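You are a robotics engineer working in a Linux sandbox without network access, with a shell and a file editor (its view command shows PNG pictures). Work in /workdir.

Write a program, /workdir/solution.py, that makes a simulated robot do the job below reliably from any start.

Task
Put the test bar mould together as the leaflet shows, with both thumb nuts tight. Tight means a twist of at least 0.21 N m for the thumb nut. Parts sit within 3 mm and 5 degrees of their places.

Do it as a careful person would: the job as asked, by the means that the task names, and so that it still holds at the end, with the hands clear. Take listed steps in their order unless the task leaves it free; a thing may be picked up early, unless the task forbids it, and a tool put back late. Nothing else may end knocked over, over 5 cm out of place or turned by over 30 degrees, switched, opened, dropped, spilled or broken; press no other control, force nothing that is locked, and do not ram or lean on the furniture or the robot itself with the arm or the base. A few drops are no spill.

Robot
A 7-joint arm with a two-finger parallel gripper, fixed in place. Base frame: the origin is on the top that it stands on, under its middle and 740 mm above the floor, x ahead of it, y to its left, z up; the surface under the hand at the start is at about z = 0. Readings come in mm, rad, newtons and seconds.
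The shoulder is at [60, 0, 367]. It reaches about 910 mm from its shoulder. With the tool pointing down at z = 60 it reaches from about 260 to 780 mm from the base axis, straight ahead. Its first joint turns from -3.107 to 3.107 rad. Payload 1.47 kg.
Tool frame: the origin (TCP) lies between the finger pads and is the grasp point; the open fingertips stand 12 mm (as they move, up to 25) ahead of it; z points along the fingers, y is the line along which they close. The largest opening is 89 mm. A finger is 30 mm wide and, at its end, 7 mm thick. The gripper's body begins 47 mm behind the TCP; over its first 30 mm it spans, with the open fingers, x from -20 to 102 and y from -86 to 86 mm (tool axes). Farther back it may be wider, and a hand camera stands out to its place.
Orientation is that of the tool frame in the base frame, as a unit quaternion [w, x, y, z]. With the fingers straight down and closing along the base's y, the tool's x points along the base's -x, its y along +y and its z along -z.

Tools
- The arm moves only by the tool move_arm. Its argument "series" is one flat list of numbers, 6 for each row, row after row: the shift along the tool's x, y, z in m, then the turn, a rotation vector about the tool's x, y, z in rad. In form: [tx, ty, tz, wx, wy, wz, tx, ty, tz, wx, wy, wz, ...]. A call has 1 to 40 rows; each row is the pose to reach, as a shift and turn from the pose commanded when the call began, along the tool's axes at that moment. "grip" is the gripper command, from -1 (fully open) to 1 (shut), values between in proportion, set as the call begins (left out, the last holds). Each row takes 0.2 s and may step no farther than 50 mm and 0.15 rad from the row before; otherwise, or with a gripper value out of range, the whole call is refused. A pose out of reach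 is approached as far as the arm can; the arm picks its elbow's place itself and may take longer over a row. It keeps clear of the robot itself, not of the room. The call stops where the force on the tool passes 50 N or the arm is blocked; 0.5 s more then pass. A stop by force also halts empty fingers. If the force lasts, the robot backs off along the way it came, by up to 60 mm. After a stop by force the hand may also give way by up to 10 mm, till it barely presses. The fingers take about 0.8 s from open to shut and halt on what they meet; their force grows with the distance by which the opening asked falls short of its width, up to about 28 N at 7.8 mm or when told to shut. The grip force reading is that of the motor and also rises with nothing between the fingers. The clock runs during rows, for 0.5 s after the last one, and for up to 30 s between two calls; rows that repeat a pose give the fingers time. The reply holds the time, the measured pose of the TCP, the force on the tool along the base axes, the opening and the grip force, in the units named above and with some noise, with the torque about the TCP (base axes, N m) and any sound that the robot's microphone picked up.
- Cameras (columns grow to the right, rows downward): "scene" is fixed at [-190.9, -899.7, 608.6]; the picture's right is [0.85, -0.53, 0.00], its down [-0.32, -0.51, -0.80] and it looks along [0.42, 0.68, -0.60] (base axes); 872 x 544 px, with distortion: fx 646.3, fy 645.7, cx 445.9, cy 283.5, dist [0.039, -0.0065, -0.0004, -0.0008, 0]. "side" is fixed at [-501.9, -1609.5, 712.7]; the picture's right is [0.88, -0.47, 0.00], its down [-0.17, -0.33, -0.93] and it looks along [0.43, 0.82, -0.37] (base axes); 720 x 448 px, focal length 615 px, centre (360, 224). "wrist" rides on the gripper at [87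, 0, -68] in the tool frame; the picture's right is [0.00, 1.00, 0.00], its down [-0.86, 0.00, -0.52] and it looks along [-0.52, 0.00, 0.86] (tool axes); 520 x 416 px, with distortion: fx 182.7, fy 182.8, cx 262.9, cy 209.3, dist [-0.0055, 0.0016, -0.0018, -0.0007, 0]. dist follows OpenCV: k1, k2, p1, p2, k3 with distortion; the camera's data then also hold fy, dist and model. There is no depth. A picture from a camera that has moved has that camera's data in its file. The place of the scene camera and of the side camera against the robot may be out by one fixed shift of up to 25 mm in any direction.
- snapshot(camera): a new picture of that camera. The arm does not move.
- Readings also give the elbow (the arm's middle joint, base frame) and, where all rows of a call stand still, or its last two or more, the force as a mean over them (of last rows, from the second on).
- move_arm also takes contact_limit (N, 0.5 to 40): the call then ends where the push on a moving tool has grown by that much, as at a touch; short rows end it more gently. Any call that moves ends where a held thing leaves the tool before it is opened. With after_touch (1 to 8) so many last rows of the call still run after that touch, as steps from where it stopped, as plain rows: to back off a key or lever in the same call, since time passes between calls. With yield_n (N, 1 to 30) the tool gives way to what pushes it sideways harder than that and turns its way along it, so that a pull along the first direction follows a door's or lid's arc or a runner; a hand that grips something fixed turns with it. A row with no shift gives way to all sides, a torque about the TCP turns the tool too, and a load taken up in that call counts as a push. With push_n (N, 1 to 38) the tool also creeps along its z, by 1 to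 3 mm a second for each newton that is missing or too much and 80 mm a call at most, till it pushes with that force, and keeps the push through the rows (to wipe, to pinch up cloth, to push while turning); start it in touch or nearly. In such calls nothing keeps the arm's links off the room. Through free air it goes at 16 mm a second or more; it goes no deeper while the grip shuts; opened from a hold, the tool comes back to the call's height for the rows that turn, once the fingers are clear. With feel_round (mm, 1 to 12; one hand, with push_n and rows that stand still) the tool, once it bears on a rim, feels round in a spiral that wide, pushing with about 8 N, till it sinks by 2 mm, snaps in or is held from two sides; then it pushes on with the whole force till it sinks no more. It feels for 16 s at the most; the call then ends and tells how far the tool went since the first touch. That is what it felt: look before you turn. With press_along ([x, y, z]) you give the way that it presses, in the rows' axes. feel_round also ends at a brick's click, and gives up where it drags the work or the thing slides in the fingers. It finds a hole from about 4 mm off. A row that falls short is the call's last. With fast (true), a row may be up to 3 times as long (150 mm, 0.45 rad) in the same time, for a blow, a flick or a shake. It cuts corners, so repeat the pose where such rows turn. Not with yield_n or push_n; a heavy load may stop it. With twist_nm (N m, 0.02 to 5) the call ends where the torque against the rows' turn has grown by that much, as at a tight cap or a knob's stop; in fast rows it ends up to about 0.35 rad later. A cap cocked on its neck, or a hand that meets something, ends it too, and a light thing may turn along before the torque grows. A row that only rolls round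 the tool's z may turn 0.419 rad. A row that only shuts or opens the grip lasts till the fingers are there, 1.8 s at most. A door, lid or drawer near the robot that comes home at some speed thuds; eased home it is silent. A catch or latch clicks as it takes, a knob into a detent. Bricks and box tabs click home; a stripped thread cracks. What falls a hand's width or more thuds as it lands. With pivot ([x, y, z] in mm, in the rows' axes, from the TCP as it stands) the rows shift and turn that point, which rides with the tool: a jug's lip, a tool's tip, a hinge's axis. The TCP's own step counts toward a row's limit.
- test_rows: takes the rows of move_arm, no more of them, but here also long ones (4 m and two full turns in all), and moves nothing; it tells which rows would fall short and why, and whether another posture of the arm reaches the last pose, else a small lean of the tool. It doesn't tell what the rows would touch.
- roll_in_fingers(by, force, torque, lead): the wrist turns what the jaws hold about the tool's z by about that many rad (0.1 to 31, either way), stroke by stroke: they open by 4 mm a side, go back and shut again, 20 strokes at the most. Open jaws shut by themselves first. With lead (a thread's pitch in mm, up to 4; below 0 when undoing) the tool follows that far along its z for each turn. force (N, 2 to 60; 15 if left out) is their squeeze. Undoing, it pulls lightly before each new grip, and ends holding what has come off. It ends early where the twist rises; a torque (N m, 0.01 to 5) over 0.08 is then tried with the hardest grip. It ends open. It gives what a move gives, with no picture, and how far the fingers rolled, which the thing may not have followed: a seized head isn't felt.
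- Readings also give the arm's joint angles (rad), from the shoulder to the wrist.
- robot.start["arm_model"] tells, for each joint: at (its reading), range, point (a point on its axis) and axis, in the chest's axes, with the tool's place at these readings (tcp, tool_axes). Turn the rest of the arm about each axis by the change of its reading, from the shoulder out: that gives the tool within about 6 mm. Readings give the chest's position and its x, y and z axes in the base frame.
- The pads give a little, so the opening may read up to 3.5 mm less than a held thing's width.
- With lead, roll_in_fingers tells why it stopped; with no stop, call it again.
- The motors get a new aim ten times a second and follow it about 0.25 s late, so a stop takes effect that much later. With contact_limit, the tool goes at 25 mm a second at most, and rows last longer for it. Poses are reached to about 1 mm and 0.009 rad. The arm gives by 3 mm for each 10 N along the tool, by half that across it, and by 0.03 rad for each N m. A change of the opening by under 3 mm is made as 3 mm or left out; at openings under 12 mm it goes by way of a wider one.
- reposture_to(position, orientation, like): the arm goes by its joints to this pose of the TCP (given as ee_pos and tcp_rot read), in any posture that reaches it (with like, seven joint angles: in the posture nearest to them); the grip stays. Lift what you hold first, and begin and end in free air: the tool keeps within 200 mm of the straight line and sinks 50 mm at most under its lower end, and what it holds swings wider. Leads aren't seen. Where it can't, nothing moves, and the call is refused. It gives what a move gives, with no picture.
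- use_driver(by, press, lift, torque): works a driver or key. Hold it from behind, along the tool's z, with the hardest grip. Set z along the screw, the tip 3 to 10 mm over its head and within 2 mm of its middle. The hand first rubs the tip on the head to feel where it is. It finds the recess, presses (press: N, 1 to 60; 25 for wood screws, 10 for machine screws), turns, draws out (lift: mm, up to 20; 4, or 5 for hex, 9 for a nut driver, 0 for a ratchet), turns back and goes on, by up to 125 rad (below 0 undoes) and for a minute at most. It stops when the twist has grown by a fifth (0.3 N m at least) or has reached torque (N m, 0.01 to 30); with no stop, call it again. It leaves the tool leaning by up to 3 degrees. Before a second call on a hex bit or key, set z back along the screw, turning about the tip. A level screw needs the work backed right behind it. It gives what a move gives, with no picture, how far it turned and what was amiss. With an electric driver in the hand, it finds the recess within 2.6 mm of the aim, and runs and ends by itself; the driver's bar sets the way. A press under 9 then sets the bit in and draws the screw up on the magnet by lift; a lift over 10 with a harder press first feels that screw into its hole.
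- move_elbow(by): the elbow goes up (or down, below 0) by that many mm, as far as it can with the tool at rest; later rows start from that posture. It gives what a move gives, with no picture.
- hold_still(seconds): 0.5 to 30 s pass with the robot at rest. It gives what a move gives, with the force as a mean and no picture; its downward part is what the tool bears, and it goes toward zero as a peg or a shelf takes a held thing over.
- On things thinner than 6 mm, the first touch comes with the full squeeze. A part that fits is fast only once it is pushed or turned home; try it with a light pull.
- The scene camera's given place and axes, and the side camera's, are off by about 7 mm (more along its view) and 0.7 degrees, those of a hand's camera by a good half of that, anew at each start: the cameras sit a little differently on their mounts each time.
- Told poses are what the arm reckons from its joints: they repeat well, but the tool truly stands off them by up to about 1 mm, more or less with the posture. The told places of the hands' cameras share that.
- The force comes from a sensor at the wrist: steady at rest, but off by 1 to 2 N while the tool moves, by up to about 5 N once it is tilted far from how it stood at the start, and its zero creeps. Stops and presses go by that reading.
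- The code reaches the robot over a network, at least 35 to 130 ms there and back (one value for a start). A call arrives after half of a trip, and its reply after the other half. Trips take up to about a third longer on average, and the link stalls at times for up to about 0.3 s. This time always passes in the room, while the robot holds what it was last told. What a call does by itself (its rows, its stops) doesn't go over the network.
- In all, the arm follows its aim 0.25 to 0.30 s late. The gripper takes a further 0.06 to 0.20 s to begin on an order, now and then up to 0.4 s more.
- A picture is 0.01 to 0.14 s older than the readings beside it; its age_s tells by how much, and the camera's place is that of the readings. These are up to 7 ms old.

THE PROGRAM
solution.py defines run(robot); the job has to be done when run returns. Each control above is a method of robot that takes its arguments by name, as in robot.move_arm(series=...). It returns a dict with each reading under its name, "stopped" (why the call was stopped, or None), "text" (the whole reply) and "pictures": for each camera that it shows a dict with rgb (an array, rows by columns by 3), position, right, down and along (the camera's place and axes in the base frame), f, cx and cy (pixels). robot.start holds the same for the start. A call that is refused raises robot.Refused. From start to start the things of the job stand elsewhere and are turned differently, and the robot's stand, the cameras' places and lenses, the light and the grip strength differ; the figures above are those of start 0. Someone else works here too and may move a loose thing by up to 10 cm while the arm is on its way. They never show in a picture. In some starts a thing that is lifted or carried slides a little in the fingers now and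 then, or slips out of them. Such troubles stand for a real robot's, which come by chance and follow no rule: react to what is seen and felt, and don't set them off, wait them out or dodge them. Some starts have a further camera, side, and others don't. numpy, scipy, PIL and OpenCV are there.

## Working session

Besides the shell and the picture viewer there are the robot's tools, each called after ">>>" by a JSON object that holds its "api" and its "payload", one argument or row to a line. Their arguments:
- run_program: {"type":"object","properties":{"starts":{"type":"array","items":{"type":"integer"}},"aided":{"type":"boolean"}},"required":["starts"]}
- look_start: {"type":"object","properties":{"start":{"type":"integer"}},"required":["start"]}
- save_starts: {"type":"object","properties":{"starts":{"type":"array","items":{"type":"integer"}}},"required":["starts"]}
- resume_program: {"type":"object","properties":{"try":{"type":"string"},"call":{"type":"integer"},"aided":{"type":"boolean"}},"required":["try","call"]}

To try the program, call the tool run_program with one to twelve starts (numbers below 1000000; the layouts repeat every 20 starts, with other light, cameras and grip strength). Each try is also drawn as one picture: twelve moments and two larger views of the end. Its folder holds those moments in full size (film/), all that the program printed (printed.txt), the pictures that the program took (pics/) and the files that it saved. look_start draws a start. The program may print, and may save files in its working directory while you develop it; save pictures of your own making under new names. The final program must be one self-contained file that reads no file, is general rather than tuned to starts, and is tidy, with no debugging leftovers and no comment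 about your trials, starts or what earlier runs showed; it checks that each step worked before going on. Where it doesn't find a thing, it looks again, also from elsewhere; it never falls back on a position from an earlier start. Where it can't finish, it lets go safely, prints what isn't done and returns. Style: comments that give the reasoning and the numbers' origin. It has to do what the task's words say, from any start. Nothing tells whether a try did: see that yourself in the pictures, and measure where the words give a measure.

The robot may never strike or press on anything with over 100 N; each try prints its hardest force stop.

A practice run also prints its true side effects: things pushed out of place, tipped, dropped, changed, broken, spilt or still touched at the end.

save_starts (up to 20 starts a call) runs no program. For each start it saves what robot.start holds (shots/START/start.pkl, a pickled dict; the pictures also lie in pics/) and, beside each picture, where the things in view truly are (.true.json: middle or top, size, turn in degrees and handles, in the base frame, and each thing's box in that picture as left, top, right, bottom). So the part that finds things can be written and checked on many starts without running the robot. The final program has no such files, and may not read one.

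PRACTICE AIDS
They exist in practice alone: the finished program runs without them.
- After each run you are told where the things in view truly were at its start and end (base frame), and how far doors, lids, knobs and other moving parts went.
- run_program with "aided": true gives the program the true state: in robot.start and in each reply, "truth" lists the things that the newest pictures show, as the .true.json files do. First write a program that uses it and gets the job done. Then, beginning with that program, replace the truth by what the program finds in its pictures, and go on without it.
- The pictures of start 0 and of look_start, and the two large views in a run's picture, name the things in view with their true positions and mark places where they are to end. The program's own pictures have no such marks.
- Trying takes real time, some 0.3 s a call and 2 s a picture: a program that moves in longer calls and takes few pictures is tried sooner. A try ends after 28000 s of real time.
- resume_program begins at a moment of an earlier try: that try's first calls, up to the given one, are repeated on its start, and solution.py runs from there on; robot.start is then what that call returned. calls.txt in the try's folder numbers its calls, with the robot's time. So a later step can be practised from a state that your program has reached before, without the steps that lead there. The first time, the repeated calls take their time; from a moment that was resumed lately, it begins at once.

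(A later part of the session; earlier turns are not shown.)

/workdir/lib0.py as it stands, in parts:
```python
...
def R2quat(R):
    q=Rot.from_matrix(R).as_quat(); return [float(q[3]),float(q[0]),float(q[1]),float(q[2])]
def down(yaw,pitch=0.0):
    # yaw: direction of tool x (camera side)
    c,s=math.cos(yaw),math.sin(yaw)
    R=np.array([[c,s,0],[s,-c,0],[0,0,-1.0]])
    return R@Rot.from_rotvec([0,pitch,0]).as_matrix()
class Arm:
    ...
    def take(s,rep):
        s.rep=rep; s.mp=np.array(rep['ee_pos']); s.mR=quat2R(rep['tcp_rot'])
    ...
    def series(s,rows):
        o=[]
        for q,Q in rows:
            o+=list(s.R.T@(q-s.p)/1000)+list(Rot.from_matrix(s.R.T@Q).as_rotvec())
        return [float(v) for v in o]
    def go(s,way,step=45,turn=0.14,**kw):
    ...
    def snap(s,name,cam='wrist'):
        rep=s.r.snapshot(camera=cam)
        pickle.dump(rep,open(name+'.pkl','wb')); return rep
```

```bash
cd /workdir; ls runs/003_start7 runs/003_start7/pics; sed -e "s/'truth': \[.*\]}\]}//" runs/003_start7/printed.txt | cut -c1-900; cat runs/003_start7/calls.txt | cut -c1-150 | head -8
```

```text
runs/003_start7:
a.pkl
calls.txt
film
film.png
pics
printed.txt
s0.pkl
solution.py
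v0.pkl
v1.pkl
v2.pkl
v3.pkl
v4.pkl
v5.pkl
v6.pkl
v7.pkl

runs/003_start7/pics:
000_scene.json
000_scene.png
000_side.json
000_side.png
000_wrist.json
000_wrist.png
004_wrist.json
004_wrist.png
014_wrist.json
014_wrist.png
016_wrist.json
016_wrist.png
019_wrist.json
019_wrist.png
023_wrist.json
023_wrist.png
025_wrist.json
025_wrist.png
027_wrist.json
027_wrist.png
030_wrist.json
030_wrist.png
032_wrist.json
032_wrist.png
033_scene.json
033_scene.png
time_s: 6.1
ee_pos: [299.4, -49.3, 249.9]
tcp_rot: [0.003, 1.0, 0.0, -0.001]
force: [0.2, -0.3, 0.1]
torque: [0.04, 0.03, 0.0]
finger_gap: 88.8
grasp_force: 0.0
joint angles: [-0.093, -0.752, -0.112, 2.892, -0.098, 1.002, -0.122]
elbow: [-102.0, 9.0, 617.0]
joints allow a turn about the tool's z of: [3.316, -4.014]
chest position: [0.1, 0.0, 367.0]
chest axes: [[1.0, 0.0, 0.0], [0.0, 1.0, 0.0], [0.0, 0.0, 1.0]] ['stopped', 'text', 'time_s', 'ee_pos', 'tcp_rot', 'force', 'torque', 'finger_gap', 'grasp_force', 'joint angles', 'elbow', "joints allow a turn about the tool's z of", 'chest position', 'chest axes', 'truth', 'pictures'] [] 6.41704535484314
taken ['stopped', 'text', 'taken', 'truth', 'pictures'] 8.49343752861023
[240, 50, 30] 0 12 {'stopped': None, 'every row is in reach': '',  every row is in reach 9.168983697891235
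[200, 50, 30] 0 13 {'stopped': None, 'would fall short': 'row 8, 9, 10, 11, 12, 13 (row 8: joint 2, 4 at its end (1 is at the shoulder); short by 19.0 mm and 0.0 rad; another posture of the arm reaches the last pose)',  would fall short: row 8, 9, 10, 11, 12, 13 (row 8: joint 2, 4 at its end (1 is at the shoulder); short by 19.0 mm and 0.0 rad; another posture of the arm reaches the last pose) 9.79606318473816
[170, 50, 20] 0 14 {'stopped': None, 'would fall short': "row 6, 7, 8, 9, 10, 11, 12, 13, 14 (row 6: the arm would meet the robot's body; short by 3.0 mm and 0.0 rad; no clear posture reaches the last pose from here; it does with the tool turned by [-0.192, 0.192, 0.0] rad about the base axes)",  would fall short: row 6, 7, 8, 9, 10, 11, 12, 13, 14 (row 6: the arm would meet the robot's body; short by 3.0 mm and 0.0 rad; no clear posture reaches the last pose from here; it does with the tool turned by [-0.192, 0.192, 0.0] rad about the base axes) 10.390093803405762
[150, 50, 20] 0 15 {'stopped': None, 'would fall short': "row 6, 7, 8, 9, 10, 11, 12, 13, 14, 15 (row 6: the arm would meet the robot's body; short by 13.0 mm and 0.0 rad; no clear posture reaches the last pose from here; it does with the tool turned by [0.0, 0.524, 0.0] rad about the base axes)",  would fall short: row 6, 7, 8, 9, 10, 11, 12, 13, 14, 15 (row 6: the arm would meet the robot's body; short by 13.0 mm and 0.0 rad; no clear posture reaches the last pose from here; it does with the tool turned by [0.0, 0.524, 0.0] rad about the base axes) 11.029868841171265
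[240, 50, 30] 3.0 16 {'stopped': None, 'every row is in reach': '',  every row is in reach 12.054767847061157
[240, 50, 30] 1.57 12 {'stopped': None, 'every row is in reach': '',  every row is in reach 12.81406044960022
[190, 0, 10] 0 13 {'stopped': None, 'would fall short': 'row 7, 8, 9, 10, 11, 12, 13 (row 7: joint 2, 4 at its end (1 is at the shoulder); short by 20.0 mm and 0.0 rad; no clear posture reaches the last pose from here; it does with the tool turned by [-0.192, 0.192, 0.0] rad about the base axes)',  would fall short: row 7, 8, 9, 10, 11, 12, 13 (row 7: joint 2, 4 at its end (1 is at the shoulder); short by 20.0 mm and 0.0 rad; no clear posture reaches the last pose from here; it does with the tool turned by [-0.192, 0.192, 0.0] rad about the base axes) 13.330576419830322
[190, -66, 10] 0 12 {'stopped': None, 'would fall short': 'row 7, 8, 9, 10, 11, 12 (row 7: joint 2, 4 at its end (1 is at the shoulder); short by 30.0 mm and 0.0 rad; no clear posture reaches the last pose from here; it does with the tool turned by [-0.192, 0.192, 0.0] rad about the base axes)',  would fall short: row 7, 8, 9, 10, 11, 12 (row 7: joint 2, 4 at its end (1 is at the shoulder); short by 30.0 mm and 0.0 rad; no clear posture reaches the last pose from here; it does with the tool turned by [-0.192, 0.192, 0.0] rad about the base axes) 13.86542534828186
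[240, 50, 150] [239.4, 50.1, 150.5] [0.003, 1.0, -0.001, -0.003] [1.073, -1.351, -1.262, 3.115, -1.255, 1.367, 1.051] 9.8 16.84057903289795
[240, 50, 100] [238.7, 49.3, 100.2] [0.002, 1.0, -0.001, -0.004] [1.159, -1.21, -1.593, 3.107, -1.576, 1.213, 1.121] 10.9 18.296245574951172
[260, 50, 100] [259.5, 50.2, 100.0] [0.001, 0.706, 0.708, 0.001] [1.251, -1.206, -1.611, 3.037, -1.573, 1.204, -0.431] 14.1 21.66112446784973
[260, 50, 100] [259.1, 49.7, 100.8] [0.0, -0.706, 0.708, 0.0] [1.248, -1.201, -1.604, 3.039, -1.562, 1.199, 2.709] 20.4 27.985859632492065
[260, 50, 200] [259.6, 50.1, 200.6] [0.0, 1.0, 0.001, 0.003] [1.23, -1.52, -1.098, 2.993, -1.1, 1.587, 1.096] 23.6 31.23467254638672
[201, 229, 100] [200.0, 228.4, 100.0] [0.004, 1.0, -0.001, 0.0] [2.332, -1.134, -1.649, 2.819, -1.494, 1.14, 1.977] 25.4 33.66738200187683
[201, 229, 50] [199.9, 229.1, 49.7] [0.002, 1.0, -0.001, 0.0] [2.456, -1.162, -1.887, 2.77, -1.707, 1.08, 2.053] 26.5 35.97944188117981
[236, 371, 50] [234.6, 370.9, 49.5] [0.003, 1.0, -0.001, 0.0] [2.939, -1.286, -1.878, 2.309, -1.553, 1.161, 2.061] 28.1 38.10369348526001
1 4.2 s move_arm
2 6.1 s move_arm
3 6.2 s snapshot
4 6.3 s test_rows
5 6.4 s test_rows
6 6.6 s test_rows
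7 6.7 s test_rows
8 6.8 s test_rows
```

```bash
cd /workdir; cat > mont.py <<'E'
import sys,pickle,cv2,numpy as np
def load(f):
    if f.endswith('.pkl'):
        r=pickle.load(open(f,'rb')); p=list(r['pictures'].values())[0]; return p['rgb'][:,:,::-1].copy()
    return cv2.imread(f)
def mont(ims,cols,sc,out='v/a.png'):
    ims=[cv2.resize(i,None,fx=sc,fy=sc,interpolation=cv2.INTER_CUBIC if sc>1 else cv2.INTER_AREA) for i in ims]
    h=max(i.shape[0] for i in ims);w=max(i.shape[1] for i in ims)
    rows=(len(ims)+cols-1)//cols
    M=np.zeros((rows*h,cols*w,3),np.uint8)
    for k,i in enumerate(ims): M[k//cols*h:k//cols*h+i.shape[0],k%cols*w:k%cols*w+i.shape[1]]=i
    cv2.imwrite(out,M)
if __name__=='__main__':
    mont([load(f) for f in sys.argv[3:]],int(sys.argv[1]),float(sys.argv[2]))
E
cd /workdir; R=runs/003_start7; python3 mont.py 2 1.6 $R/v1.pkl $R/v2.pkl $R/v6.pkl $R/v7.pkl
```

```text
(no output)
```

View /workdir/v/a.png

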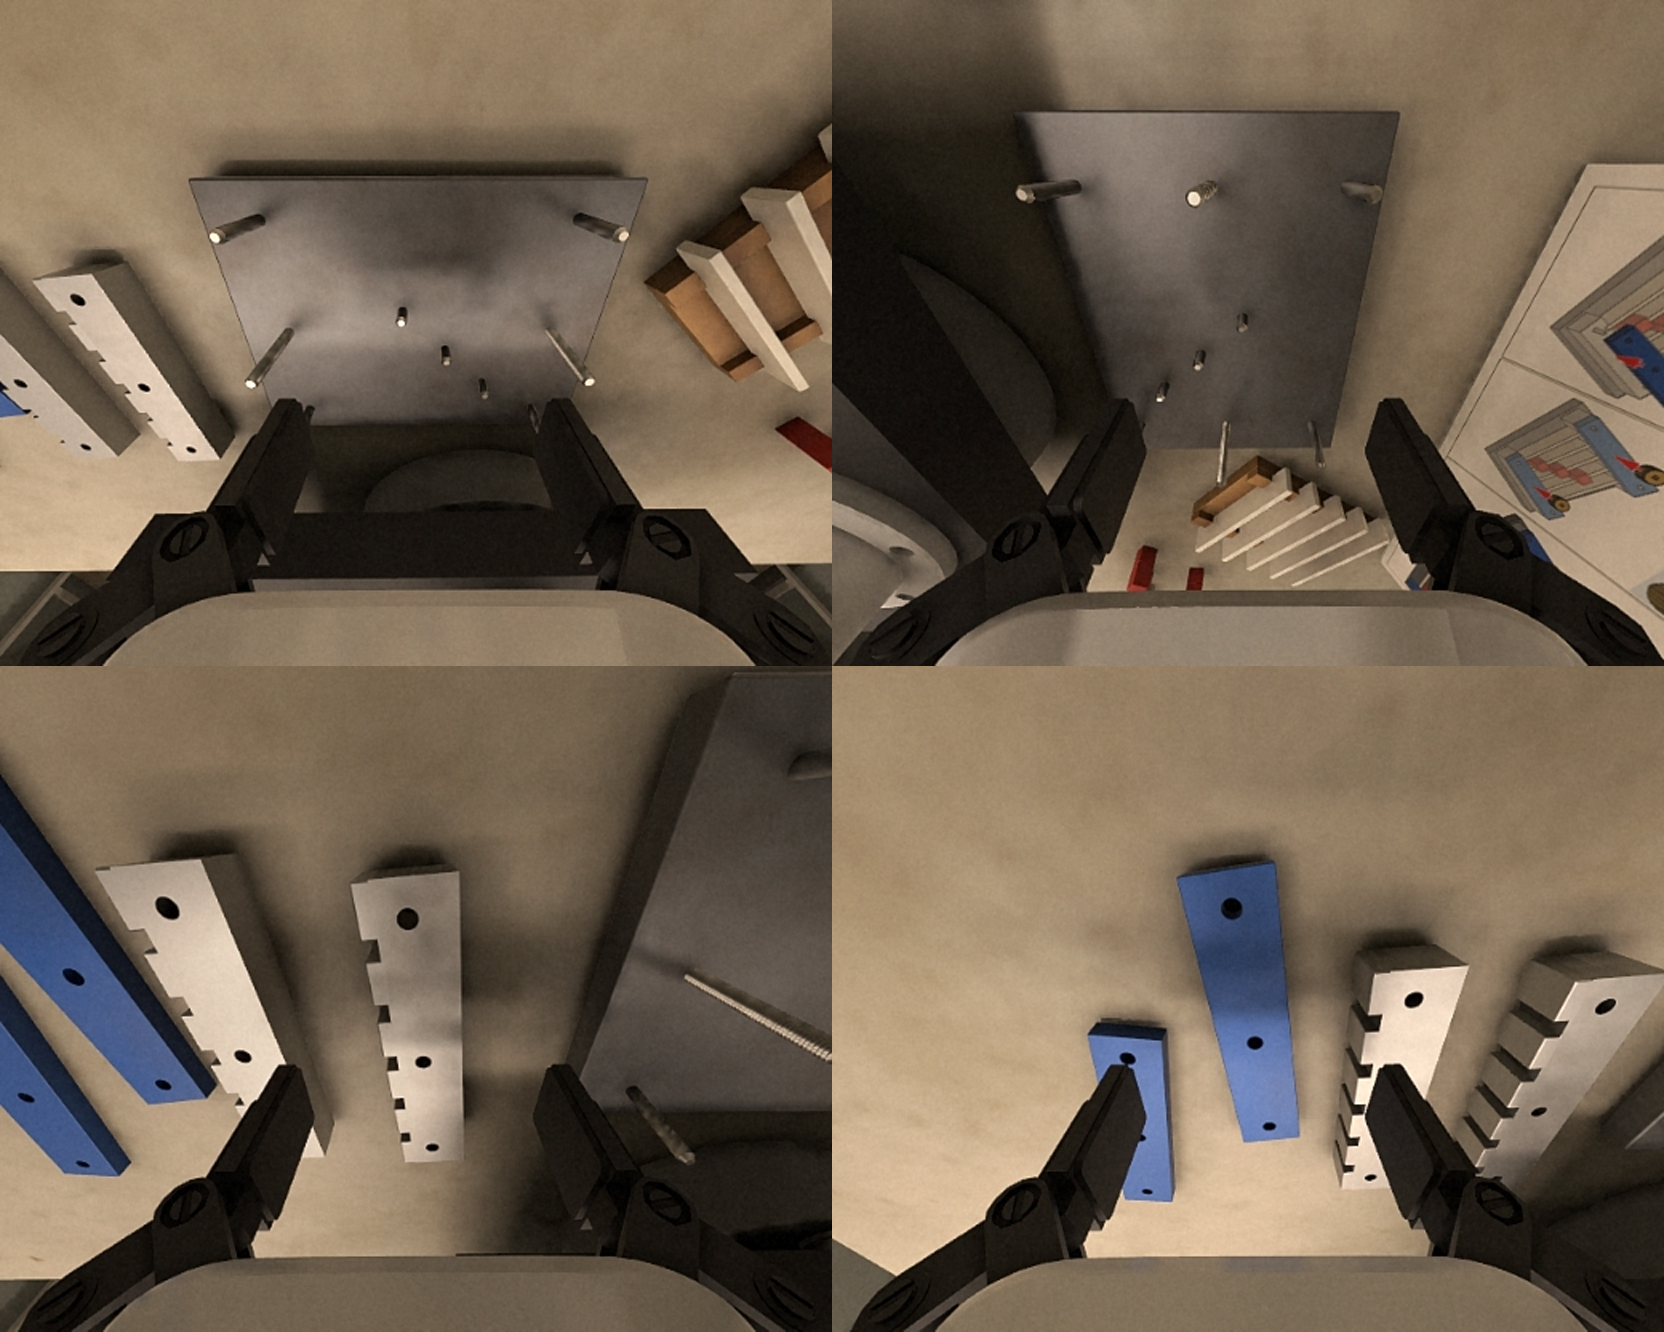

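```bash
cd /workdir; cat > cam.py <<'E'
import numpy as np, cv2, pickle
class Cam:
    def __init__(s,p):
        s.rgb=p['rgb']; s.c=np.array(p['position'],float)
        R=np.array([p['right'],p['down'],p['along']],float); u,_,v=np.linalg.svd(R); s.R=u@v
        s.fx=p['f']; s.fy=p.get('fy',p['f']); s.cx=p['cx']; s.cy=p['cy']; s.d=np.array(p.get('dist',[0]*5),float)
    def proj(s,P):
        Q=(np.asarray(P,float)-s.c)@s.R.T; x=Q[...,0]/Q[...,2]; y=Q[...,1]/Q[...,2]
        k1,k2,p1,p2,k3=s.d; r=x*x+y*y; g=1+r*(k1+r*(k2+r*k3))
        return np.stack([s.fx*(x*g+2*p1*x*y+p2*(r+2*x*x))+s.cx,s.fy*(y*g+p1*(r+2*y*y)+2*p2*x*y)+s.cy],-1)
    def ray(s,uv):
        K=np.array([[s.fx,0,s.cx],[0,s.fy,s.cy],[0,0,1]])
        n=cv2.undistortPoints(np.array(uv,float).reshape(-1,1,2),K,s.d).reshape(-1,2)
        return np.c_[n,np.ones(len(n))]@s.R
    def at(s,uv,z):
        r=s.ray(uv); return s.c+r*((z-s.c[2])/r[:,2:3])
    def ortho(s,x0,x1,y0,y1,z,res):
        X,Y=np.meshgrid(np.arange(x0,x1,res),np.arange(y1,y0,-res))
        uv=s.proj(np.stack([X,Y,np.full_like(X,z,dtype=float)],-1)).astype(np.float32)
        return cv2.remap(s.rgb,uv[...,0],uv[...,1],cv2.INTER_CUBIC)
def ld(f,c=None):
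    r=pickle.load(open(f,'rb')); return Cam(r['pictures'][c] if c else list(r['pictures'].values())[0])
E
python3 -c "
from cam import *
c=ld('shots/7/start.pkl','scene')
print(c.at([[328,202],[463,309],[603,236],[463,155]],100), c.at([[463,329]],70),c.at([[463,329]],65),c.at([[568,235]],100))
c=ld('shots/0/start.pkl','scene')
print(c.at([[156,272],[347,213],[100,170]],100), c.at([[160,290]],70),c.at([[128,172]],100))
c=ld('shots/16/start.pkl','scene')
print(c.at([[278,277],[412,329],[490,200]],100))
c=ld('shots/11/start.pkl','scene')
print(c.at([[436,133],[617,129],[433,85]],100))
c=ld('runs/003_start7/v1.pkl')
print(c.at([[97,320],[440,318]],70),c.at([[97,320],[440,318]],65),c.at([[300,360]],100))
c=ld('runs/003_start7/s0.pkl')
cv2.imwrite('v/a.png',c.rgb[:,:,::-1])
import mont
ims=[]
for i,b in [(0,(250,0,500,250)),(11,(180,0,430,250)),(8,(250,20,500,270)),(10,(430,100,680,350)),(12,(210,100,460,350)),(19,(200,0,450,250))]:
    im=ld(f'shots/{i}/start.pkl','scene').rgb[:,:,::-1]; ims.append(im[b[1]:b[3],b[0]:b[2]])
mont.mont(ims,3,2,'v/b.png')
"
```

```text
[[ 141.61424304 -149.79339056  100.        ]
 [ 139.43820724  194.07252944  100.        ]
 [-134.65876206  194.05290384  100.        ]
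 [-136.84336986 -141.50132361  100.        ]] [[142.77094686 198.89590443  70.        ]] [[139.21829161 194.71046604  65.        ]] [[-95.29878388 159.40537393 100.        ]]
[[-145.03414504  -98.68212277  100.        ]
 [ 135.81459416  -91.97938444  100.        ]
 [-156.09272918  254.23030646  100.        ]] [[-147.36039543  -97.57612702   70.        ]] [[-118.173194    222.72970608  100.        ]]
[[-169.07020003 -118.29334723  100.        ]
 [ 110.3309373  -113.3325188   100.        ]
 [ 109.07876066  243.57981316  100.        ]]
[[ 132.32259474 -130.78632906  100.        ]
 [ 129.67979604  213.19031061  100.        ]
 [-107.53197825 -130.6104992   100.        ]]
[[ 136.41708553  216.62285528   70.        ]
 [ 136.64140489 -127.45386208   70.        ]] [[ 126.73014006  225.14500754   65.        ]
 [ 126.96593943 -136.54054899   65.        ]] [[126.74898331  17.57155056 100.        ]]
```

View /workdir/v/b.png

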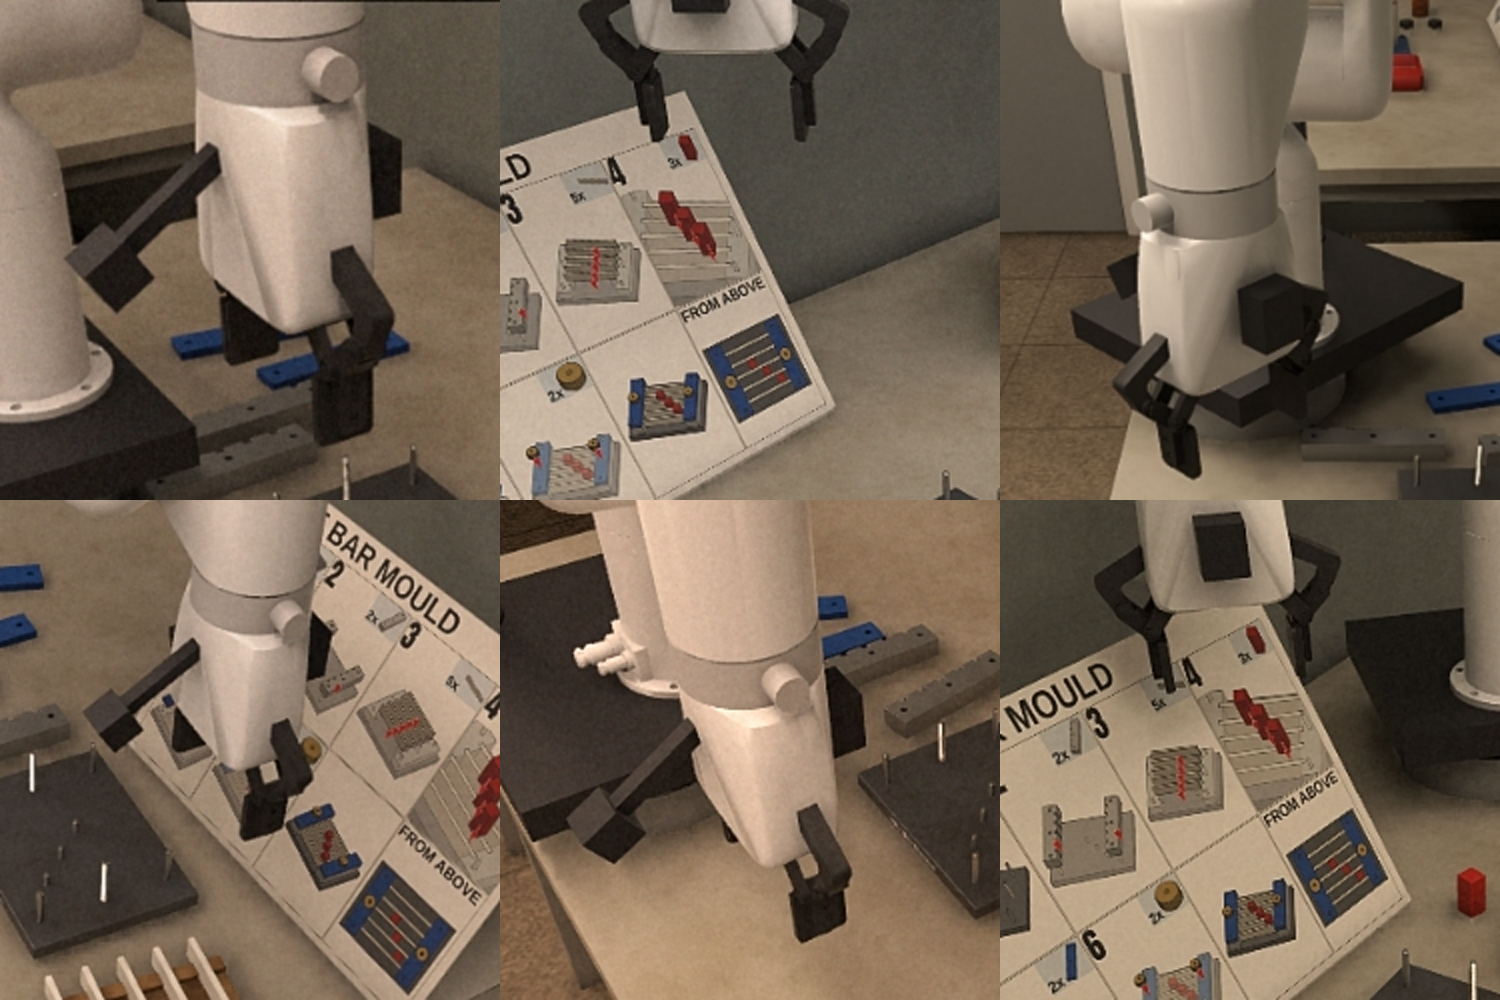

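```bash
cd /workdir; cat > kin.py <<'E'
import numpy as np, pickle, math
from scipy.spatial.transform import Rotation as Rot
from lib0 import down, quat2R
def skew(a): return np.array([[0,-a[2],a[1]],[a[2],0,-a[0]],[-a[1],a[0],0]])
class Kin:
    def __init__(s,start):
        m=start['arm_model']; s.at=np.array(m['at']); s.rng=np.array(m['range'])
        o=np.array(start['chest position']); A=np.array(start['chest axes']).T
        s.pt=np.array(m['point'])@A.T+o; s.ax=np.array(m['axis'])@A.T; s.ax/=np.linalg.norm(s.ax,axis=1)[:,None]
        s.tcp=np.array(m['tcp'])@A.T+o; s.R0=A@np.array(m['tool_axes']).T
        s.K=[skew(a) for a in s.ax]; s.K2=[k@k for k in s.K]
    def fk(s,q):
        R=np.eye(3); t=np.zeros(3); P=[];A=[]
        for i in range(7):
            P.append(R@s.pt[i]+t); A.append(R@s.ax[i]); d=q[i]-s.at[i]
            Q=np.eye(3)+math.sin(d)*s.K[i]+(1-math.cos(d))*s.K2[i]
            t=R@(s.pt[i]-Q@s.pt[i])+t; R=R@Q
        return R@s.tcp+t,R@s.R0,np.array(P),np.array(A)
    def ik(s,p,R,q,n=60,margin=0.03):
        q=np.array(q,float); lo=s.rng[:,0]+margin; hi=s.rng[:,1]-margin
        for it in range(n):
            t,Q,P,A=s.fk(q)
            e=np.r_[(p-t)/300,Rot.from_matrix(R@Q.T).as_rotvec()]
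            if np.abs(e).max()<5e-4: return q,True
            J=np.vstack([np.cross(A,t-P).T/300,A.T]); e*=min(1,0.4/np.linalg.norm(e))
            for k in range(3):
                dq=J.T@np.linalg.solve(J@J.T+1e-3*np.eye(6),e)
                b=((q<=lo)&(dq<0))|((q>=hi)&(dq>0))
                if not b.any(): break
                J[:,b]=0
            q=np.clip(q+dq,lo,hi)
        return q,False
if __name__=='__main__':
    np.set_printoptions(precision=2,suppress=True,linewidth=150)
    k=Kin(pickle.load(open('shots/7/start.pkl','rb')))
    print(k.fk([2.939, -1.286, -1.878, 2.309, -1.553, 1.161, 2.061])[:3])
    print(k.fk([0,0,0,math.pi/2,0,math.pi/2,0]))
    rng=np.random.default_rng(0)
    for p,yaw in [([192,50,30],1.57),([192,90,30],1.57),([190,-66,10],0),([204,20,45],0),([240,-22,30],0)]:
        print(p)
        S=[]
        for i in range(150):
            q,ok=k.ik(np.array(p,float),down(yaw),rng.uniform(k.rng[:,0],k.rng[:,1]))
            if ok: S.append(q)
        S.sort(key=lambda q:q[3])
        for q in S[:6]:
            P=k.fk(q)[2]; print('  ',q,'elbow',P[3].round(),'wrist',P[5].round())
E
python3 kin.py
```

```text
(array([235.63, 370.38,  49.54]), array([[ 1.  , -0.  , -0.  ],
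       [-0.  , -1.  , -0.01],
       [-0.  ,  0.01, -1.  ]]), array([[ 60.1 ,  -0.01, 367.  ],
       [ 60.1 ,  -0.01, 367.  ],
       [335.57, -56.67, 449.32],
       [350.03,  -8.62, 434.07],
       [271.33, 304.87, 296.76],
       [271.33, 304.87, 296.76],
       [235.72, 371.46, 199.33]]))
(array([531.16,  -0.17, 490.81]), array([[ 1., -0.,  0.],
       [-0., -1., -0.],
       [ 0.,  0., -1.]]), array([[ 60.1 ,  -0.01, 367.  ],
       [ 60.1 ,  -0.01, 367.  ],
       [ 60.09,   0.01, 660.04],
       [112.54,  -0.03, 660.06],
       [455.04,  -0.1 , 737.59],
       [455.04,  -0.1 , 737.59],
       [531.14,  -0.12, 640.61]]), array([[ 0.,  0.,  1.],
       [ 0.,  1.,  0.],
       [ 0.,  0.,  1.],
       [ 0.,  1.,  0.],
       [ 1., -0.,  0.],
       [ 0.,  1., -0.],
       [ 0., -0., -1.]]))
[192, 50, 30]
   [ 0.28  0.36  0.01  2.82 -3.02  0.04  1.75] elbow [207.  44. 622.] wrist [267.  64. 277.]
   [ 0.44  0.36 -0.01  2.82  3.02  0.04  2.12] elbow [199.  65. 622.] wrist [257.  90. 277.]
   [ 0.44  0.36 -0.01  2.82  3.02  0.04  2.12] elbow [199.  65. 622.] wrist [257.  90. 277.]
   [ 0.28  0.36  0.01  2.82 -3.02  0.04  1.74] elbow [207.  43. 622.] wrist [267.  63. 277.]
   [ 0.24  0.36  0.02  2.82 -2.97  0.04  1.66] elbow [208.  38. 622.] wrist [268.  57. 277.]
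   [ 0.17  0.36  0.04  2.83 -2.87  0.05  1.51] elbow [210.  28. 623.] wrist [268.  45. 277.]
[192, 90, 30]
   [ 0.66  0.38 -0.    2.76  3.02  0.    2.34] elbow [185.  96. 619.] wrist [246. 143. 277.]
   [ 0.54  0.38  0.    2.76 -3.02  0.    2.  ] elbow [195.  82. 619.] wrist [261. 121. 277.]
   [ 0.67  0.38 -0.    2.76  3.    0.    2.38] elbow [184.  98. 619.] wrist [244. 145. 277.]
   [ 0.51  0.38  0.    2.76 -2.96  0.    1.9 ] elbow [198.  77. 620.] wrist [264. 114. 277.]
   [ 0.45  0.38  0.01  2.77 -2.85  0.01  1.74] elbow [201.  69. 620.] wrist [267. 103. 277.]
   [ 0.93  0.37 -0.06  2.81  2.59  0.04  2.99] elbow [155. 121. 622.] wrist [203. 165. 277.]
[190, -66, 10]
   [-0.38  0.47 -0.03  2.78  3.02  0.1   2.86] elbow [225. -67. 605.] wrist [263. -87. 257.]
   [-0.38  0.47 -0.03  2.78  3.02  0.1   2.86] elbow [225. -67. 605.] wrist [263. -87. 257.]
   [-0.37  0.47 -0.03  2.78  3.02  0.1   2.87] elbow [226. -66. 605.] wrist [263. -86. 257.]
   [-0.57  0.47  0.03  2.78 -3.02  0.1   2.47] elbow [211. -95. 605.] wrist [ 250. -113.  257.]
   [-0.34  0.47 -0.04  2.78  2.98  0.1   2.93] elbow [227. -61. 605.] wrist [264. -82. 257.]
   [-0.3   0.46 -0.05  2.78  2.93  0.11  3.01] elbow [230. -55. 606.] wrist [265. -76. 257.]
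[204, 20, 45]
   [ 0.19  0.29  0.01  2.82  3.02 -0.02 -2.82] elbow [192.  26. 632.] wrist [276.  44. 292.]
   [-0.01  0.29 -0.02  2.84 -2.82 -0.01  2.8 ] elbow [193.  -2. 633.] wrist [276.  -6. 292.]
   [-0.02  0.29 -0.02  2.84 -2.81 -0.01  2.78] elbow [193.  -3. 633.] wrist [275.  -7. 292.]
   [ 0.3   0.29  0.01  2.84  2.8  -0.01 -2.49] elbow [187.  40. 633.] wrist [264.  66. 292.]
   [-0.1   0.28  0.    2.86 -2.66 -0.    2.56] elbow [190. -14. 634.] wrist [268. -22. 292.]
   [ 0.48  0.27 -0.04  2.89  2.54  0.02 -2.09] elbow [175.  58. 635.] wrist [242.  86. 292.]
[240, -22, 30]
   [-0.16  0.41 -0.01  2.69 -3.02 -0.04  2.85] elbow [222. -27. 616.] wrist [313. -44. 277.]
   [-0.07  0.4   0.02  2.69  2.96 -0.04 -3.  ] elbow [223. -10. 616.] wrist [315. -11. 277.]
   [-0.2   0.4  -0.03  2.7  -2.89 -0.04  2.66] elbow [220. -34. 616.] wrist [308. -57. 277.]
   [-0.2   0.4  -0.03  2.7  -2.87 -0.04  2.64] elbow [219. -35. 616.] wrist [307. -59. 277.]
   [-0.26  0.4  -0.03  2.72 -2.72 -0.03  2.43] elbow [216. -43. 617.] wrist [298. -72. 277.]
   [ 0.07  0.39  0.02  2.74  2.6  -0.02 -2.51] elbow [220.  12. 618.] wrist [302.  23. 277.]
```

```bash
cd /workdir; (cat lib0.py; sed -e '/^if __name__/,$d' -e '/^from lib0/d' kin.py) > base1.py; cat base1.py > solution.py; cat >> solution.py <<'E'
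def short(rep): return {k:v for k,v in rep.items() if k in('stopped','time_s','ee_pos','tcp_rot','force','torque','finger_gap','grasp_force','joint angles')}
def run(robot):
    a=Arm(robot); k=Kin(robot.start)
    def rep_to(p,R,seed):
        q,ok=k.ik(np.array(p,float),R,seed)
        try:
            rep=robot.reposture_to(position=[float(v) for v in p],orientation=R2quat(R),like=[float(v) for v in q]); a.take(rep); a.p=np.array(p,float); a.R=R
            print('repost',p,ok,q.round(2),short(rep),rep['text'].split('chest axes')[-1][60:300]); return True
        except robot.Refused as e:
            print('refused',p,q.round(2),e); return False
    a.go([([380,-250,330],a.R)])
    rep_to([300,-100,250],down(0),[0,-0.5,0,2.7,0,1,0])
    rep_to([280,50,160],down(0),[0.3,0.1,0,2.8,-2.2,0.1,2.0])
    for grip in (-1,0,0.7):
        rep=a.go([(a.p,a.R)],grip=grip); print(short(rep))
        for yaw in (0,45,90,135,180):
            for z in (30,):
                y=np.radians(yaw)
                rows=a.rows([([280,50,160],down(y/2)),([280,50,160],down(y)),([280,50,z],down(y))],step=200,turn=2)
                n=len(rows)
                rows+=[(np.array([280-4*i,50,z]),down(y)) for i in range(1,36)]
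                rep=robot.test_rows(series=a.series(rows)); t=rep['text']
                import re
                m=re.search(r'\(row (\d+): (.*?); short by ([\d.]+)',t)
                print(grip,yaw,z,(280-4*(int(m.group(1))-n)+float(m.group(3)),m.group(2)) if m else t)
    rep=a.go([(a.p,a.R)],grip=-1)
    i=0
    for p,yaw,pitch in [([260,50,120],0,0),([260,50,120],1.0,0),([260,50,120],1.57,0),([260,70,100],1.57,0.4),([260,110,90],1.57,0.0),([280,20,90],0.5,0.0),([250,50,95],0,0.5)]:
        rep=a.go([(p,down(yaw,pitch))]); print(short(rep)); a.snap('p%d'%i); i+=1
    a.go([([280,50,200],down(0))])
    rep_to([300,-150,200],down(-0.5),[0,-0.5,0,2.7,0,1,0])
    i=0
    for p,yaw,pitch in [([296,-178,110],-2.27,0),([296,-178,70],-2.27,0),([296,-178,90],-0.7,0),([296,-178,90],-1.5,0),([187,-319,90],-1.5,0),([187,-319,60],-1.5,0),([224,-405,70],-1.5,0),([224,-405,40],-1.5,0),([224,-370,60],-1.5,-0.5),([260,-405,40],0,-0.4)]:
        rep=a.go([(p,down(yaw,pitch))]); print(short(rep)); a.snap('d%d'%i); i+=1
    a.go([([300,-200,250],down(-1.5))])
    a.go([([350,-80,200],down(-3.14,-0.3))]); a.snap('l0')
    a.go([([380,-190,150],down(-3.14,-0.3))]); a.snap('l1')
E
```

```text
(no output)
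```

>>> {"api": "run_program", "payload": {
  "starts": [7]
}}

```text
start 7: the program ran to its end; ended at 62 s after 63 calls; force stops 0; side effects: none; picture: runs/004_start7/film.png
truly, at the start (base frame, mm): slotted end bar middle [201.0, 229.0, 11.0], turned -85.0 degrees; clamp strap middle [236.0, 371.0, 5.0], turned -82.0 degrees; slotted end bar middle [204.0, 306.0, 11.0], turned -86.0 degrees; clamp strap middle [165.0, 439.0, 5.0], turned -96.0 degrees; divider strip middle [247.0, -137.0, 23.0], turned -130.0 degrees; divider strip middle [272.0, -157.0, 23.0], turned -130.0 degrees; divider strip middle [296.0, -178.0, 23.0], turned -130.0 degrees; divider strip middle [321.0, -198.0, 23.0], turned -130.0 degrees; divider strip middle [345.0, -219.0, 23.0], turned -130.0 degrees; stop block middle [134.0, -262.0, 19.0], turned -124.0 degrees; stop block middle [121.0, -318.0, 19.0], turned -93.0 degrees; stop block middle [187.0, -319.0, 19.0], turned -94.0 degrees; thumb nut middle [107.0, -372.0, 9.0], turned -114.0 degrees; thumb nut middle [224.0, -405.0, 9.0], turned -64.0 degrees; leaflet middle [514.0, -75.0, 133.0], turned -91.0 degrees; divider holder middle [296.0, -178.0, 10.0], turned -130.0 degrees
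truly, at the end (base frame, mm): slotted end bar middle [201.0, 229.0, 11.0], turned -85.0 degrees; clamp strap middle [236.0, 371.0, 5.0], turned -82.0 degrees; slotted end bar middle [204.0, 306.0, 11.0], turned -86.0 degrees; clamp strap middle [165.0, 439.0, 5.0], turned -96.0 degrees; divider strip middle [247.0, -137.0, 23.0], turned -130.0 degrees; divider strip middle [272.0, -157.0, 23.0], turned -130.0 degrees; divider strip middle [296.0, -178.0, 23.0], turned -130.0 degrees; divider strip middle [321.0, -198.0, 23.0], turned -130.0 degrees; divider strip middle [345.0, -219.0, 23.0], turned -130.0 degrees; stop block middle [134.0, -262.0, 19.0], turned -124.0 degrees; stop block middle [121.0, -318.0, 19.0], turned -93.0 degrees; stop block middle [187.0, -319.0, 19.0], turned -94.0 degrees; thumb nut middle [107.0, -372.0, 9.0], turned -114.0 degrees; thumb nut middle [224.0, -405.0, 9.0], turned -64.0 degrees; divider holder middle [296.0, -178.0, 10.0], turned -130.0 degrees; leaflet middle [514.0, -75.0, 133.0], turned -91.0 degrees
0.044, 2.869, 0.003, 0.3, 1.618]}
{'stopped': None, 'time_s': 39.1, 'ee_pos': [295.3, -177.8, 70.1], 'tcp_rot': [0.0, -0.423, 0.906, 0.001], 'force': [0.2, 0.1, 0.3], 'torque': [-0.02, 0.03, 0.01], 'finger_gap': 88.8, 'grasp_force': 0.2, 'joint angles': [-0.606, 0.166, -0.03, 2.85, 0.054, 0.127, 1.578]}
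{'stopped': None, 'time_s': 42.3, 'ee_pos': [295.9, -177.7, 90.1], 'tcp_rot': [0.001, 0.939, -0.343, 0.001], 'force': [0.2, -0.2, 0.1], 'torque': [0.02, 0.02, -0.01], 'finger_gap': 88.8, 'grasp_force': 0.1, 'joint angles': [-0.867, 0.07, 0.202, 2.866, -0.075, 0.206, 0.108]}
{'stopped': None, 'time_s': 44.3, 'ee_pos': [295.9, -177.8, 89.9], 'tcp_rot': [0.001, 0.732, -0.681, 0.001], 'force': [0.2, -0.2, 0.2], 'torque': [0.03, 0.02, 0.0], 'finger_gap': 88.8, 'grasp_force': 0.1, 'joint angles': [-0.759, 0.07, 0.103, 2.864, -0.038, 0.208, 0.881]}
{'stopped': None, 'time_s': 45.9, 'ee_pos': [186.9, -319.4, 89.7], 'tcp_rot': [-0.001, 0.732, -0.681, 0.001], 'force': [-0.2, -0.4, 0.1], 'torque': [0.05, -0.03, 0.0], 'finger_gap': 88.8, 'grasp_force': 0.0, 'joint angles': [-1.197, 0.175, 0.003, 2.7, 0.005, 0.267, 0.302]}
{'stopped': None, 'time_s': 46.9, 'ee_pos': [187.3, -319.6, 59.6], 'tcp_rot': [0.001, 0.732, -0.681, 0.001], 'force': [-0.1, -0.4, 0.2], 'torque': [0.05, -0.02, 0.01], 'finger_gap': 88.8, 'grasp_force': 0.2, 'joint angles': [-1.187, 0.297, -0.003, 2.683, 0.002, 0.161, 0.307]}
{'stopped': None, 'time_s': 48.2, 'ee_pos': [223.7, -404.9, 70.0], 'tcp_rot': [0.001, 0.732, -0.682, -0.001], 'force': [0.0, -0.3, 0.0], 'torque': [0.04, 0.01, 0.01], 'finger_gap': 88.8, 'grasp_force': 0.0, 'joint angles': [-1.171, 0.429, -0.012, 2.36, 0.012, 0.353, 0.305]}
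{'stopped': None, 'time_s': 49.4, 'ee_pos': [223.8, -404.5, 39.6], 'tcp_rot': [0.001, 0.732, -0.681, 0.001], 'force': [0.1, -0.4, 0.0], 'torque': [0.04, 0.0, 0.01], 'finger_gap': 88.8, 'grasp_force': 0.0, 'joint angles': [-1.169, 0.524, -0.012, 2.342, 0.019, 0.276, 0.3]}
{'stopped': None, 'time_s': 50.9, 'ee_pos': [224.0, -369.6, 59.4], 'tcp_rot': [-0.168, 0.71, -0.659, -0.182], 'force': [0.3, -0.3, 0.4], 'torque': [0.0, 0.02, 0.03], 'finger_gap': 88.8, 'grasp_force': 0.0, 'joint angles': [-1.309, 0.632, 0.094, 2.002, 0.091, 0.993, 0.211]}
{'stopped': None, 'time_s': 53.9, 'ee_pos': [260.1, -405.2, 40.2], 'tcp_rot': [0.0, 0.98, -0.001, -0.2], 'force': [-0.7, -1.3, -0.4], 'torque': [0.16, -0.07, -0.06], 'finger_gap': 88.8, 'grasp_force': 0.2, 'joint angles': [-1.127, 0.656, 0.138, 2.04, -0.621, 0.778, -0.487]}
```

```bash
cd /workdir; cut -c1-420 runs/004_start7/printed.txt | head -32; R=runs/004_start7; python3 mont.py 3 1.1 $R/d1.pkl $R/d2.pkl $R/d5.pkl $R/d7.pkl $R/d8.pkl $R/l1.pkl
```

```text
repost [300, -100, 250] True [-0.19 -0.69 -0.22  2.85 -0.16  0.97 -0.26] {'stopped': None, 'time_s': 4.8, 'ee_pos': [299.7, -100.1, 249.5], 'tcp_rot': [-0.001, 1.0, 0.0, -0.001], 'force': [0.0, -0.3, 0.1], 'torque': [0.04, 0.0, 0.0], 'finger_gap': 88.8, 'grasp_force': 0.0, 'joint angles': [-0.178, -0.686, -0.225, 2.848, -0.169, 0.976, -0.258]} 
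repost [280, 50, 160] True [ 0.66 -0.62 -0.61  3.06 -0.56  0.69  0.59] {'stopped': None, 'time_s': 6.6, 'ee_pos': [279.9, 49.8, 160.2], 'tcp_rot': [0.002, 1.0, -0.001, -0.002], 'force': [0.1, -0.3, 0.0], 'torque': [0.02, 0.01, 0.01], 'finger_gap': 88.8, 'grasp_force': 0.1, 'joint angles': [0.632, -0.609, -0.571, 3.065, -0.518, 0.679, 0.567]} 
{'stopped': None, 'time_s': 7.5, 'ee_pos': [279.7, 49.8, 160.0], 'tcp_rot': [0.0, 1.0, -0.001, -0.002], 'force': [0.1, -0.2, 0.3], 'torque': [0.03, 0.0, 0.01], 'finger_gap': 88.8, 'grasp_force': 0.0, 'joint angles': [0.63, -0.609, -0.572, 3.067, -0.517, 0.677, 0.565]}
-1 0 30 (191.0, "the arm would meet the robot's body")
-1 45 30 (204.0, "the arm would meet the robot's body")
-1 90 30 (226.0, "the arm would meet the robot's body")
-1 135 30 (218.0, "the arm would meet the robot's body")
-1 180 30 (239.0, "the arm would meet the robot's body")
{'stopped': None, 'time_s': 9.5, 'ee_pos': [279.7, 49.8, 159.9], 'tcp_rot': [0.0, 1.0, -0.001, -0.002], 'force': [0.2, 0.0, 0.2], 'torque': [-0.01, 0.01, 0.01], 'finger_gap': 44.0, 'grasp_force': 0.1, 'joint angles': [0.63, -0.609, -0.572, 3.065, -0.517, 0.677, 0.565]}
0 0 30 (191.0, "the arm would meet the robot's body")
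0 45 30 (194.0, "the arm would meet the robot's body")
0 90 30 (211.0, "the arm would meet the robot's body")
0 135 30 (218.0, "the arm would meet the robot's body")
0 180 30 (239.0, "the arm would meet the robot's body")
{'stopped': None, 'time_s': 11.4, 'ee_pos': [279.7, 49.8, 159.9], 'tcp_rot': [0.0, 1.0, -0.001, -0.002], 'force': [0.2, 0.0, 0.2], 'torque': [-0.01, 0.03, 0.01], 'finger_gap': 13.2, 'grasp_force': 0.0, 'joint angles': [0.63, -0.609, -0.572, 3.065, -0.517, 0.677, 0.565]}
0.7 0 30 (191.0, "the arm would meet the robot's body")
0.7 45 30 (191.0, "the arm would meet the robot's body")
0.7 90 30 (198.0, "the arm would meet the robot's body")
0.7 135 30 (218.0, "the arm would meet the robot's body")
0.7 180 30 (239.0, "the arm would meet the robot's body")
{'stopped': None, 'time_s': 14.6, 'ee_pos': [260.2, 50.3, 119.6], 'tcp_rot': [0.001, 1.0, -0.001, -0.002], 'force': [0.1, -0.1, -0.1], 'torque': [0.02, 0.01, 0.01], 'finger_gap': 88.8, 'grasp_force': 0.0, 'joint angles': [0.599, -0.429, -0.586, 3.143, -0.586, 0.431, 0.602]}
{'stopped': None, 'time_s': 17.0, 'ee_pos': [259.9, 49.9, 120.4], 'tcp_rot': [0.0, 0.877, 0.48, 0.001], 'force': [0.1, -0.2, 0.1], 'torque': [0.04, 0.02, 0.01], 'finger_gap': 88.8, 'grasp_force': 0.0, 'joint angles': [0.733, -0.48, -0.796, 3.131, -0.784, 0.487, -0.283]}
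{'stopped': None, 'time_s': 18.9, 'ee_pos': [259.8, 49.7, 119.9], 'tcp_rot': [0.0, 0.708, 0.706, 0.001], 'force': [0.0, -0.2, 0.2], 'torque': [0.02, -0.01, 0.0], 'finger_gap': 88.8, 'grasp_force': 0.1, 'joint angles': [0.801, -0.506, -0.894, 3.122, -0.869, 0.517, -0.796]}
{'stopped': None, 'time_s': 20.2, 'ee_pos': [260.0, 70.5, 99.8], 'tcp_rot': [-0.142, 0.692, 0.694, 0.139], 'force': [0.8, 0.0, 0.3], 'torque': [-0.04, 0.11, 0.06], 'finger_gap': 88.8, 'grasp_force': 0.1, 'joint angles': [1.126, -0.499, -1.627, 3.133, -0.693, 0.227, -1.34]}
{'stopped': None, 'time_s': 21.6, 'ee_pos': [260.1, 109.9, 89.6], 'tcp_rot': [0.001, 0.708, 0.706, -0.001], 'force': [0.2, -0.4, -0.1], 'torque': [0.05, 0.03, 0.01], 'finger_gap': 88.8, 'grasp_force': 0.0, 'joint angles': [1.306, -0.129, -1.016, 3.056, -0.63, 0.19, -0.653]}
{'stopped': None, 'time_s': 24.0, 'ee_pos': [279.8, 19.4, 90.2], 'tcp_rot': [-0.002, 0.969, 0.249, 0.001], 'force': [0.1, 0.2, 0.1], 'torque': [-0.03, 0.0, 0.01], 'finger_gap': 88.8, 'grasp_force': 0.1, 'joint angles': [0.812, -0.154, -0.969, 3.079, -0.681, 0.194, 0.019]}
{'stopped': None, 'time_s': 26.5, 'ee_pos': [259.0, 41.3, 93.3], 'tcp_rot': [-0.001, 0.981, 0.072, 0.179], 'force': [0.5, 0.6, 0.4], 'torque': [-0.1, 0.08, -0.04], 'finger_gap': 88.8, 'grasp_force': 0.1, 'joint angles': [1.023, -0.524, -1.524, 3.149, -2.314, 0.424, 1.593]}
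repost [300, -150, 200] True [-0.35 -0.45 -0.23  2.86 -0.15  0.72  0.05] {'stopped': None, 'time_s': 34.8, 'ee_pos': [299.6, -149.9, 199.7], 'tcp_rot': [-0.001, 0.968, -0.25, 0.0], 'force': [0.2, -0.1, 0.2], 'torque': [0.02, 0.01, 0.0], 'finger_gap': 88.8, 'grasp_force': 0.1, 'joint angles': [-0.347, -0.445, -0.237, 2.861, -0.152, 0.721, 0.054]} 
{'stopped': None, 'time_s': 38.1, 'ee_pos': [296.1, -177.6, 109.6], 'tcp_rot': [0.0, -0.423, 0.906, 0.001], 'force': [0.1, 0.0, 0.1], 'torque': [0.01, 0.01, 0.0], 'finger_gap': 88.8, 'grasp_force': 0.0, 'joint angles': [-0.602, -0.026, -0.044, 2.869, 0.003, 0.3, 1.618]}
{'stopped': None, 'time_s': 39.1, 'ee_pos': [295.3, -177.8, 70.1], 'tcp_rot': [0.0, -0.423, 0.906, 0.001], 'force': [0.2, 0.1, 0.3], 'torque': [-0.02, 0.03, 0.01], 'finger_gap': 88.8, 'grasp_force': 0.2, 'joint angles': [-0.606, 0.166, -0.03, 2.85, 0.054, 0.127, 1.578]}
{'stopped': None, 'time_s': 42.3, 'ee_pos': [295.9, -177.7, 90.1], 'tcp_rot': [0.001, 0.939, -0.343, 0.001], 'force': [0.2, -0.2, 0.1], 'torque': [0.02, 0.02, -0.01], 'finger_gap': 88.8, 'grasp_force': 0.1, 'joint angles': [-0.867, 0.07, 0.202, 2.866, -0.075, 0.206, 0.108]}
{'stopped': None, 'time_s': 44.3, 'ee_pos': [295.9, -177.8, 89.9], 'tcp_rot': [0.001, 0.732, -0.681, 0.001], 'force': [0.2, -0.2, 0.2], 'torque': [0.03, 0.02, 0.0], 'finger_gap': 88.8, 'grasp_force': 0.1, 'joint angles': [-0.759, 0.07, 0.103, 2.864, -0.038, 0.208, 0.881]}
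```

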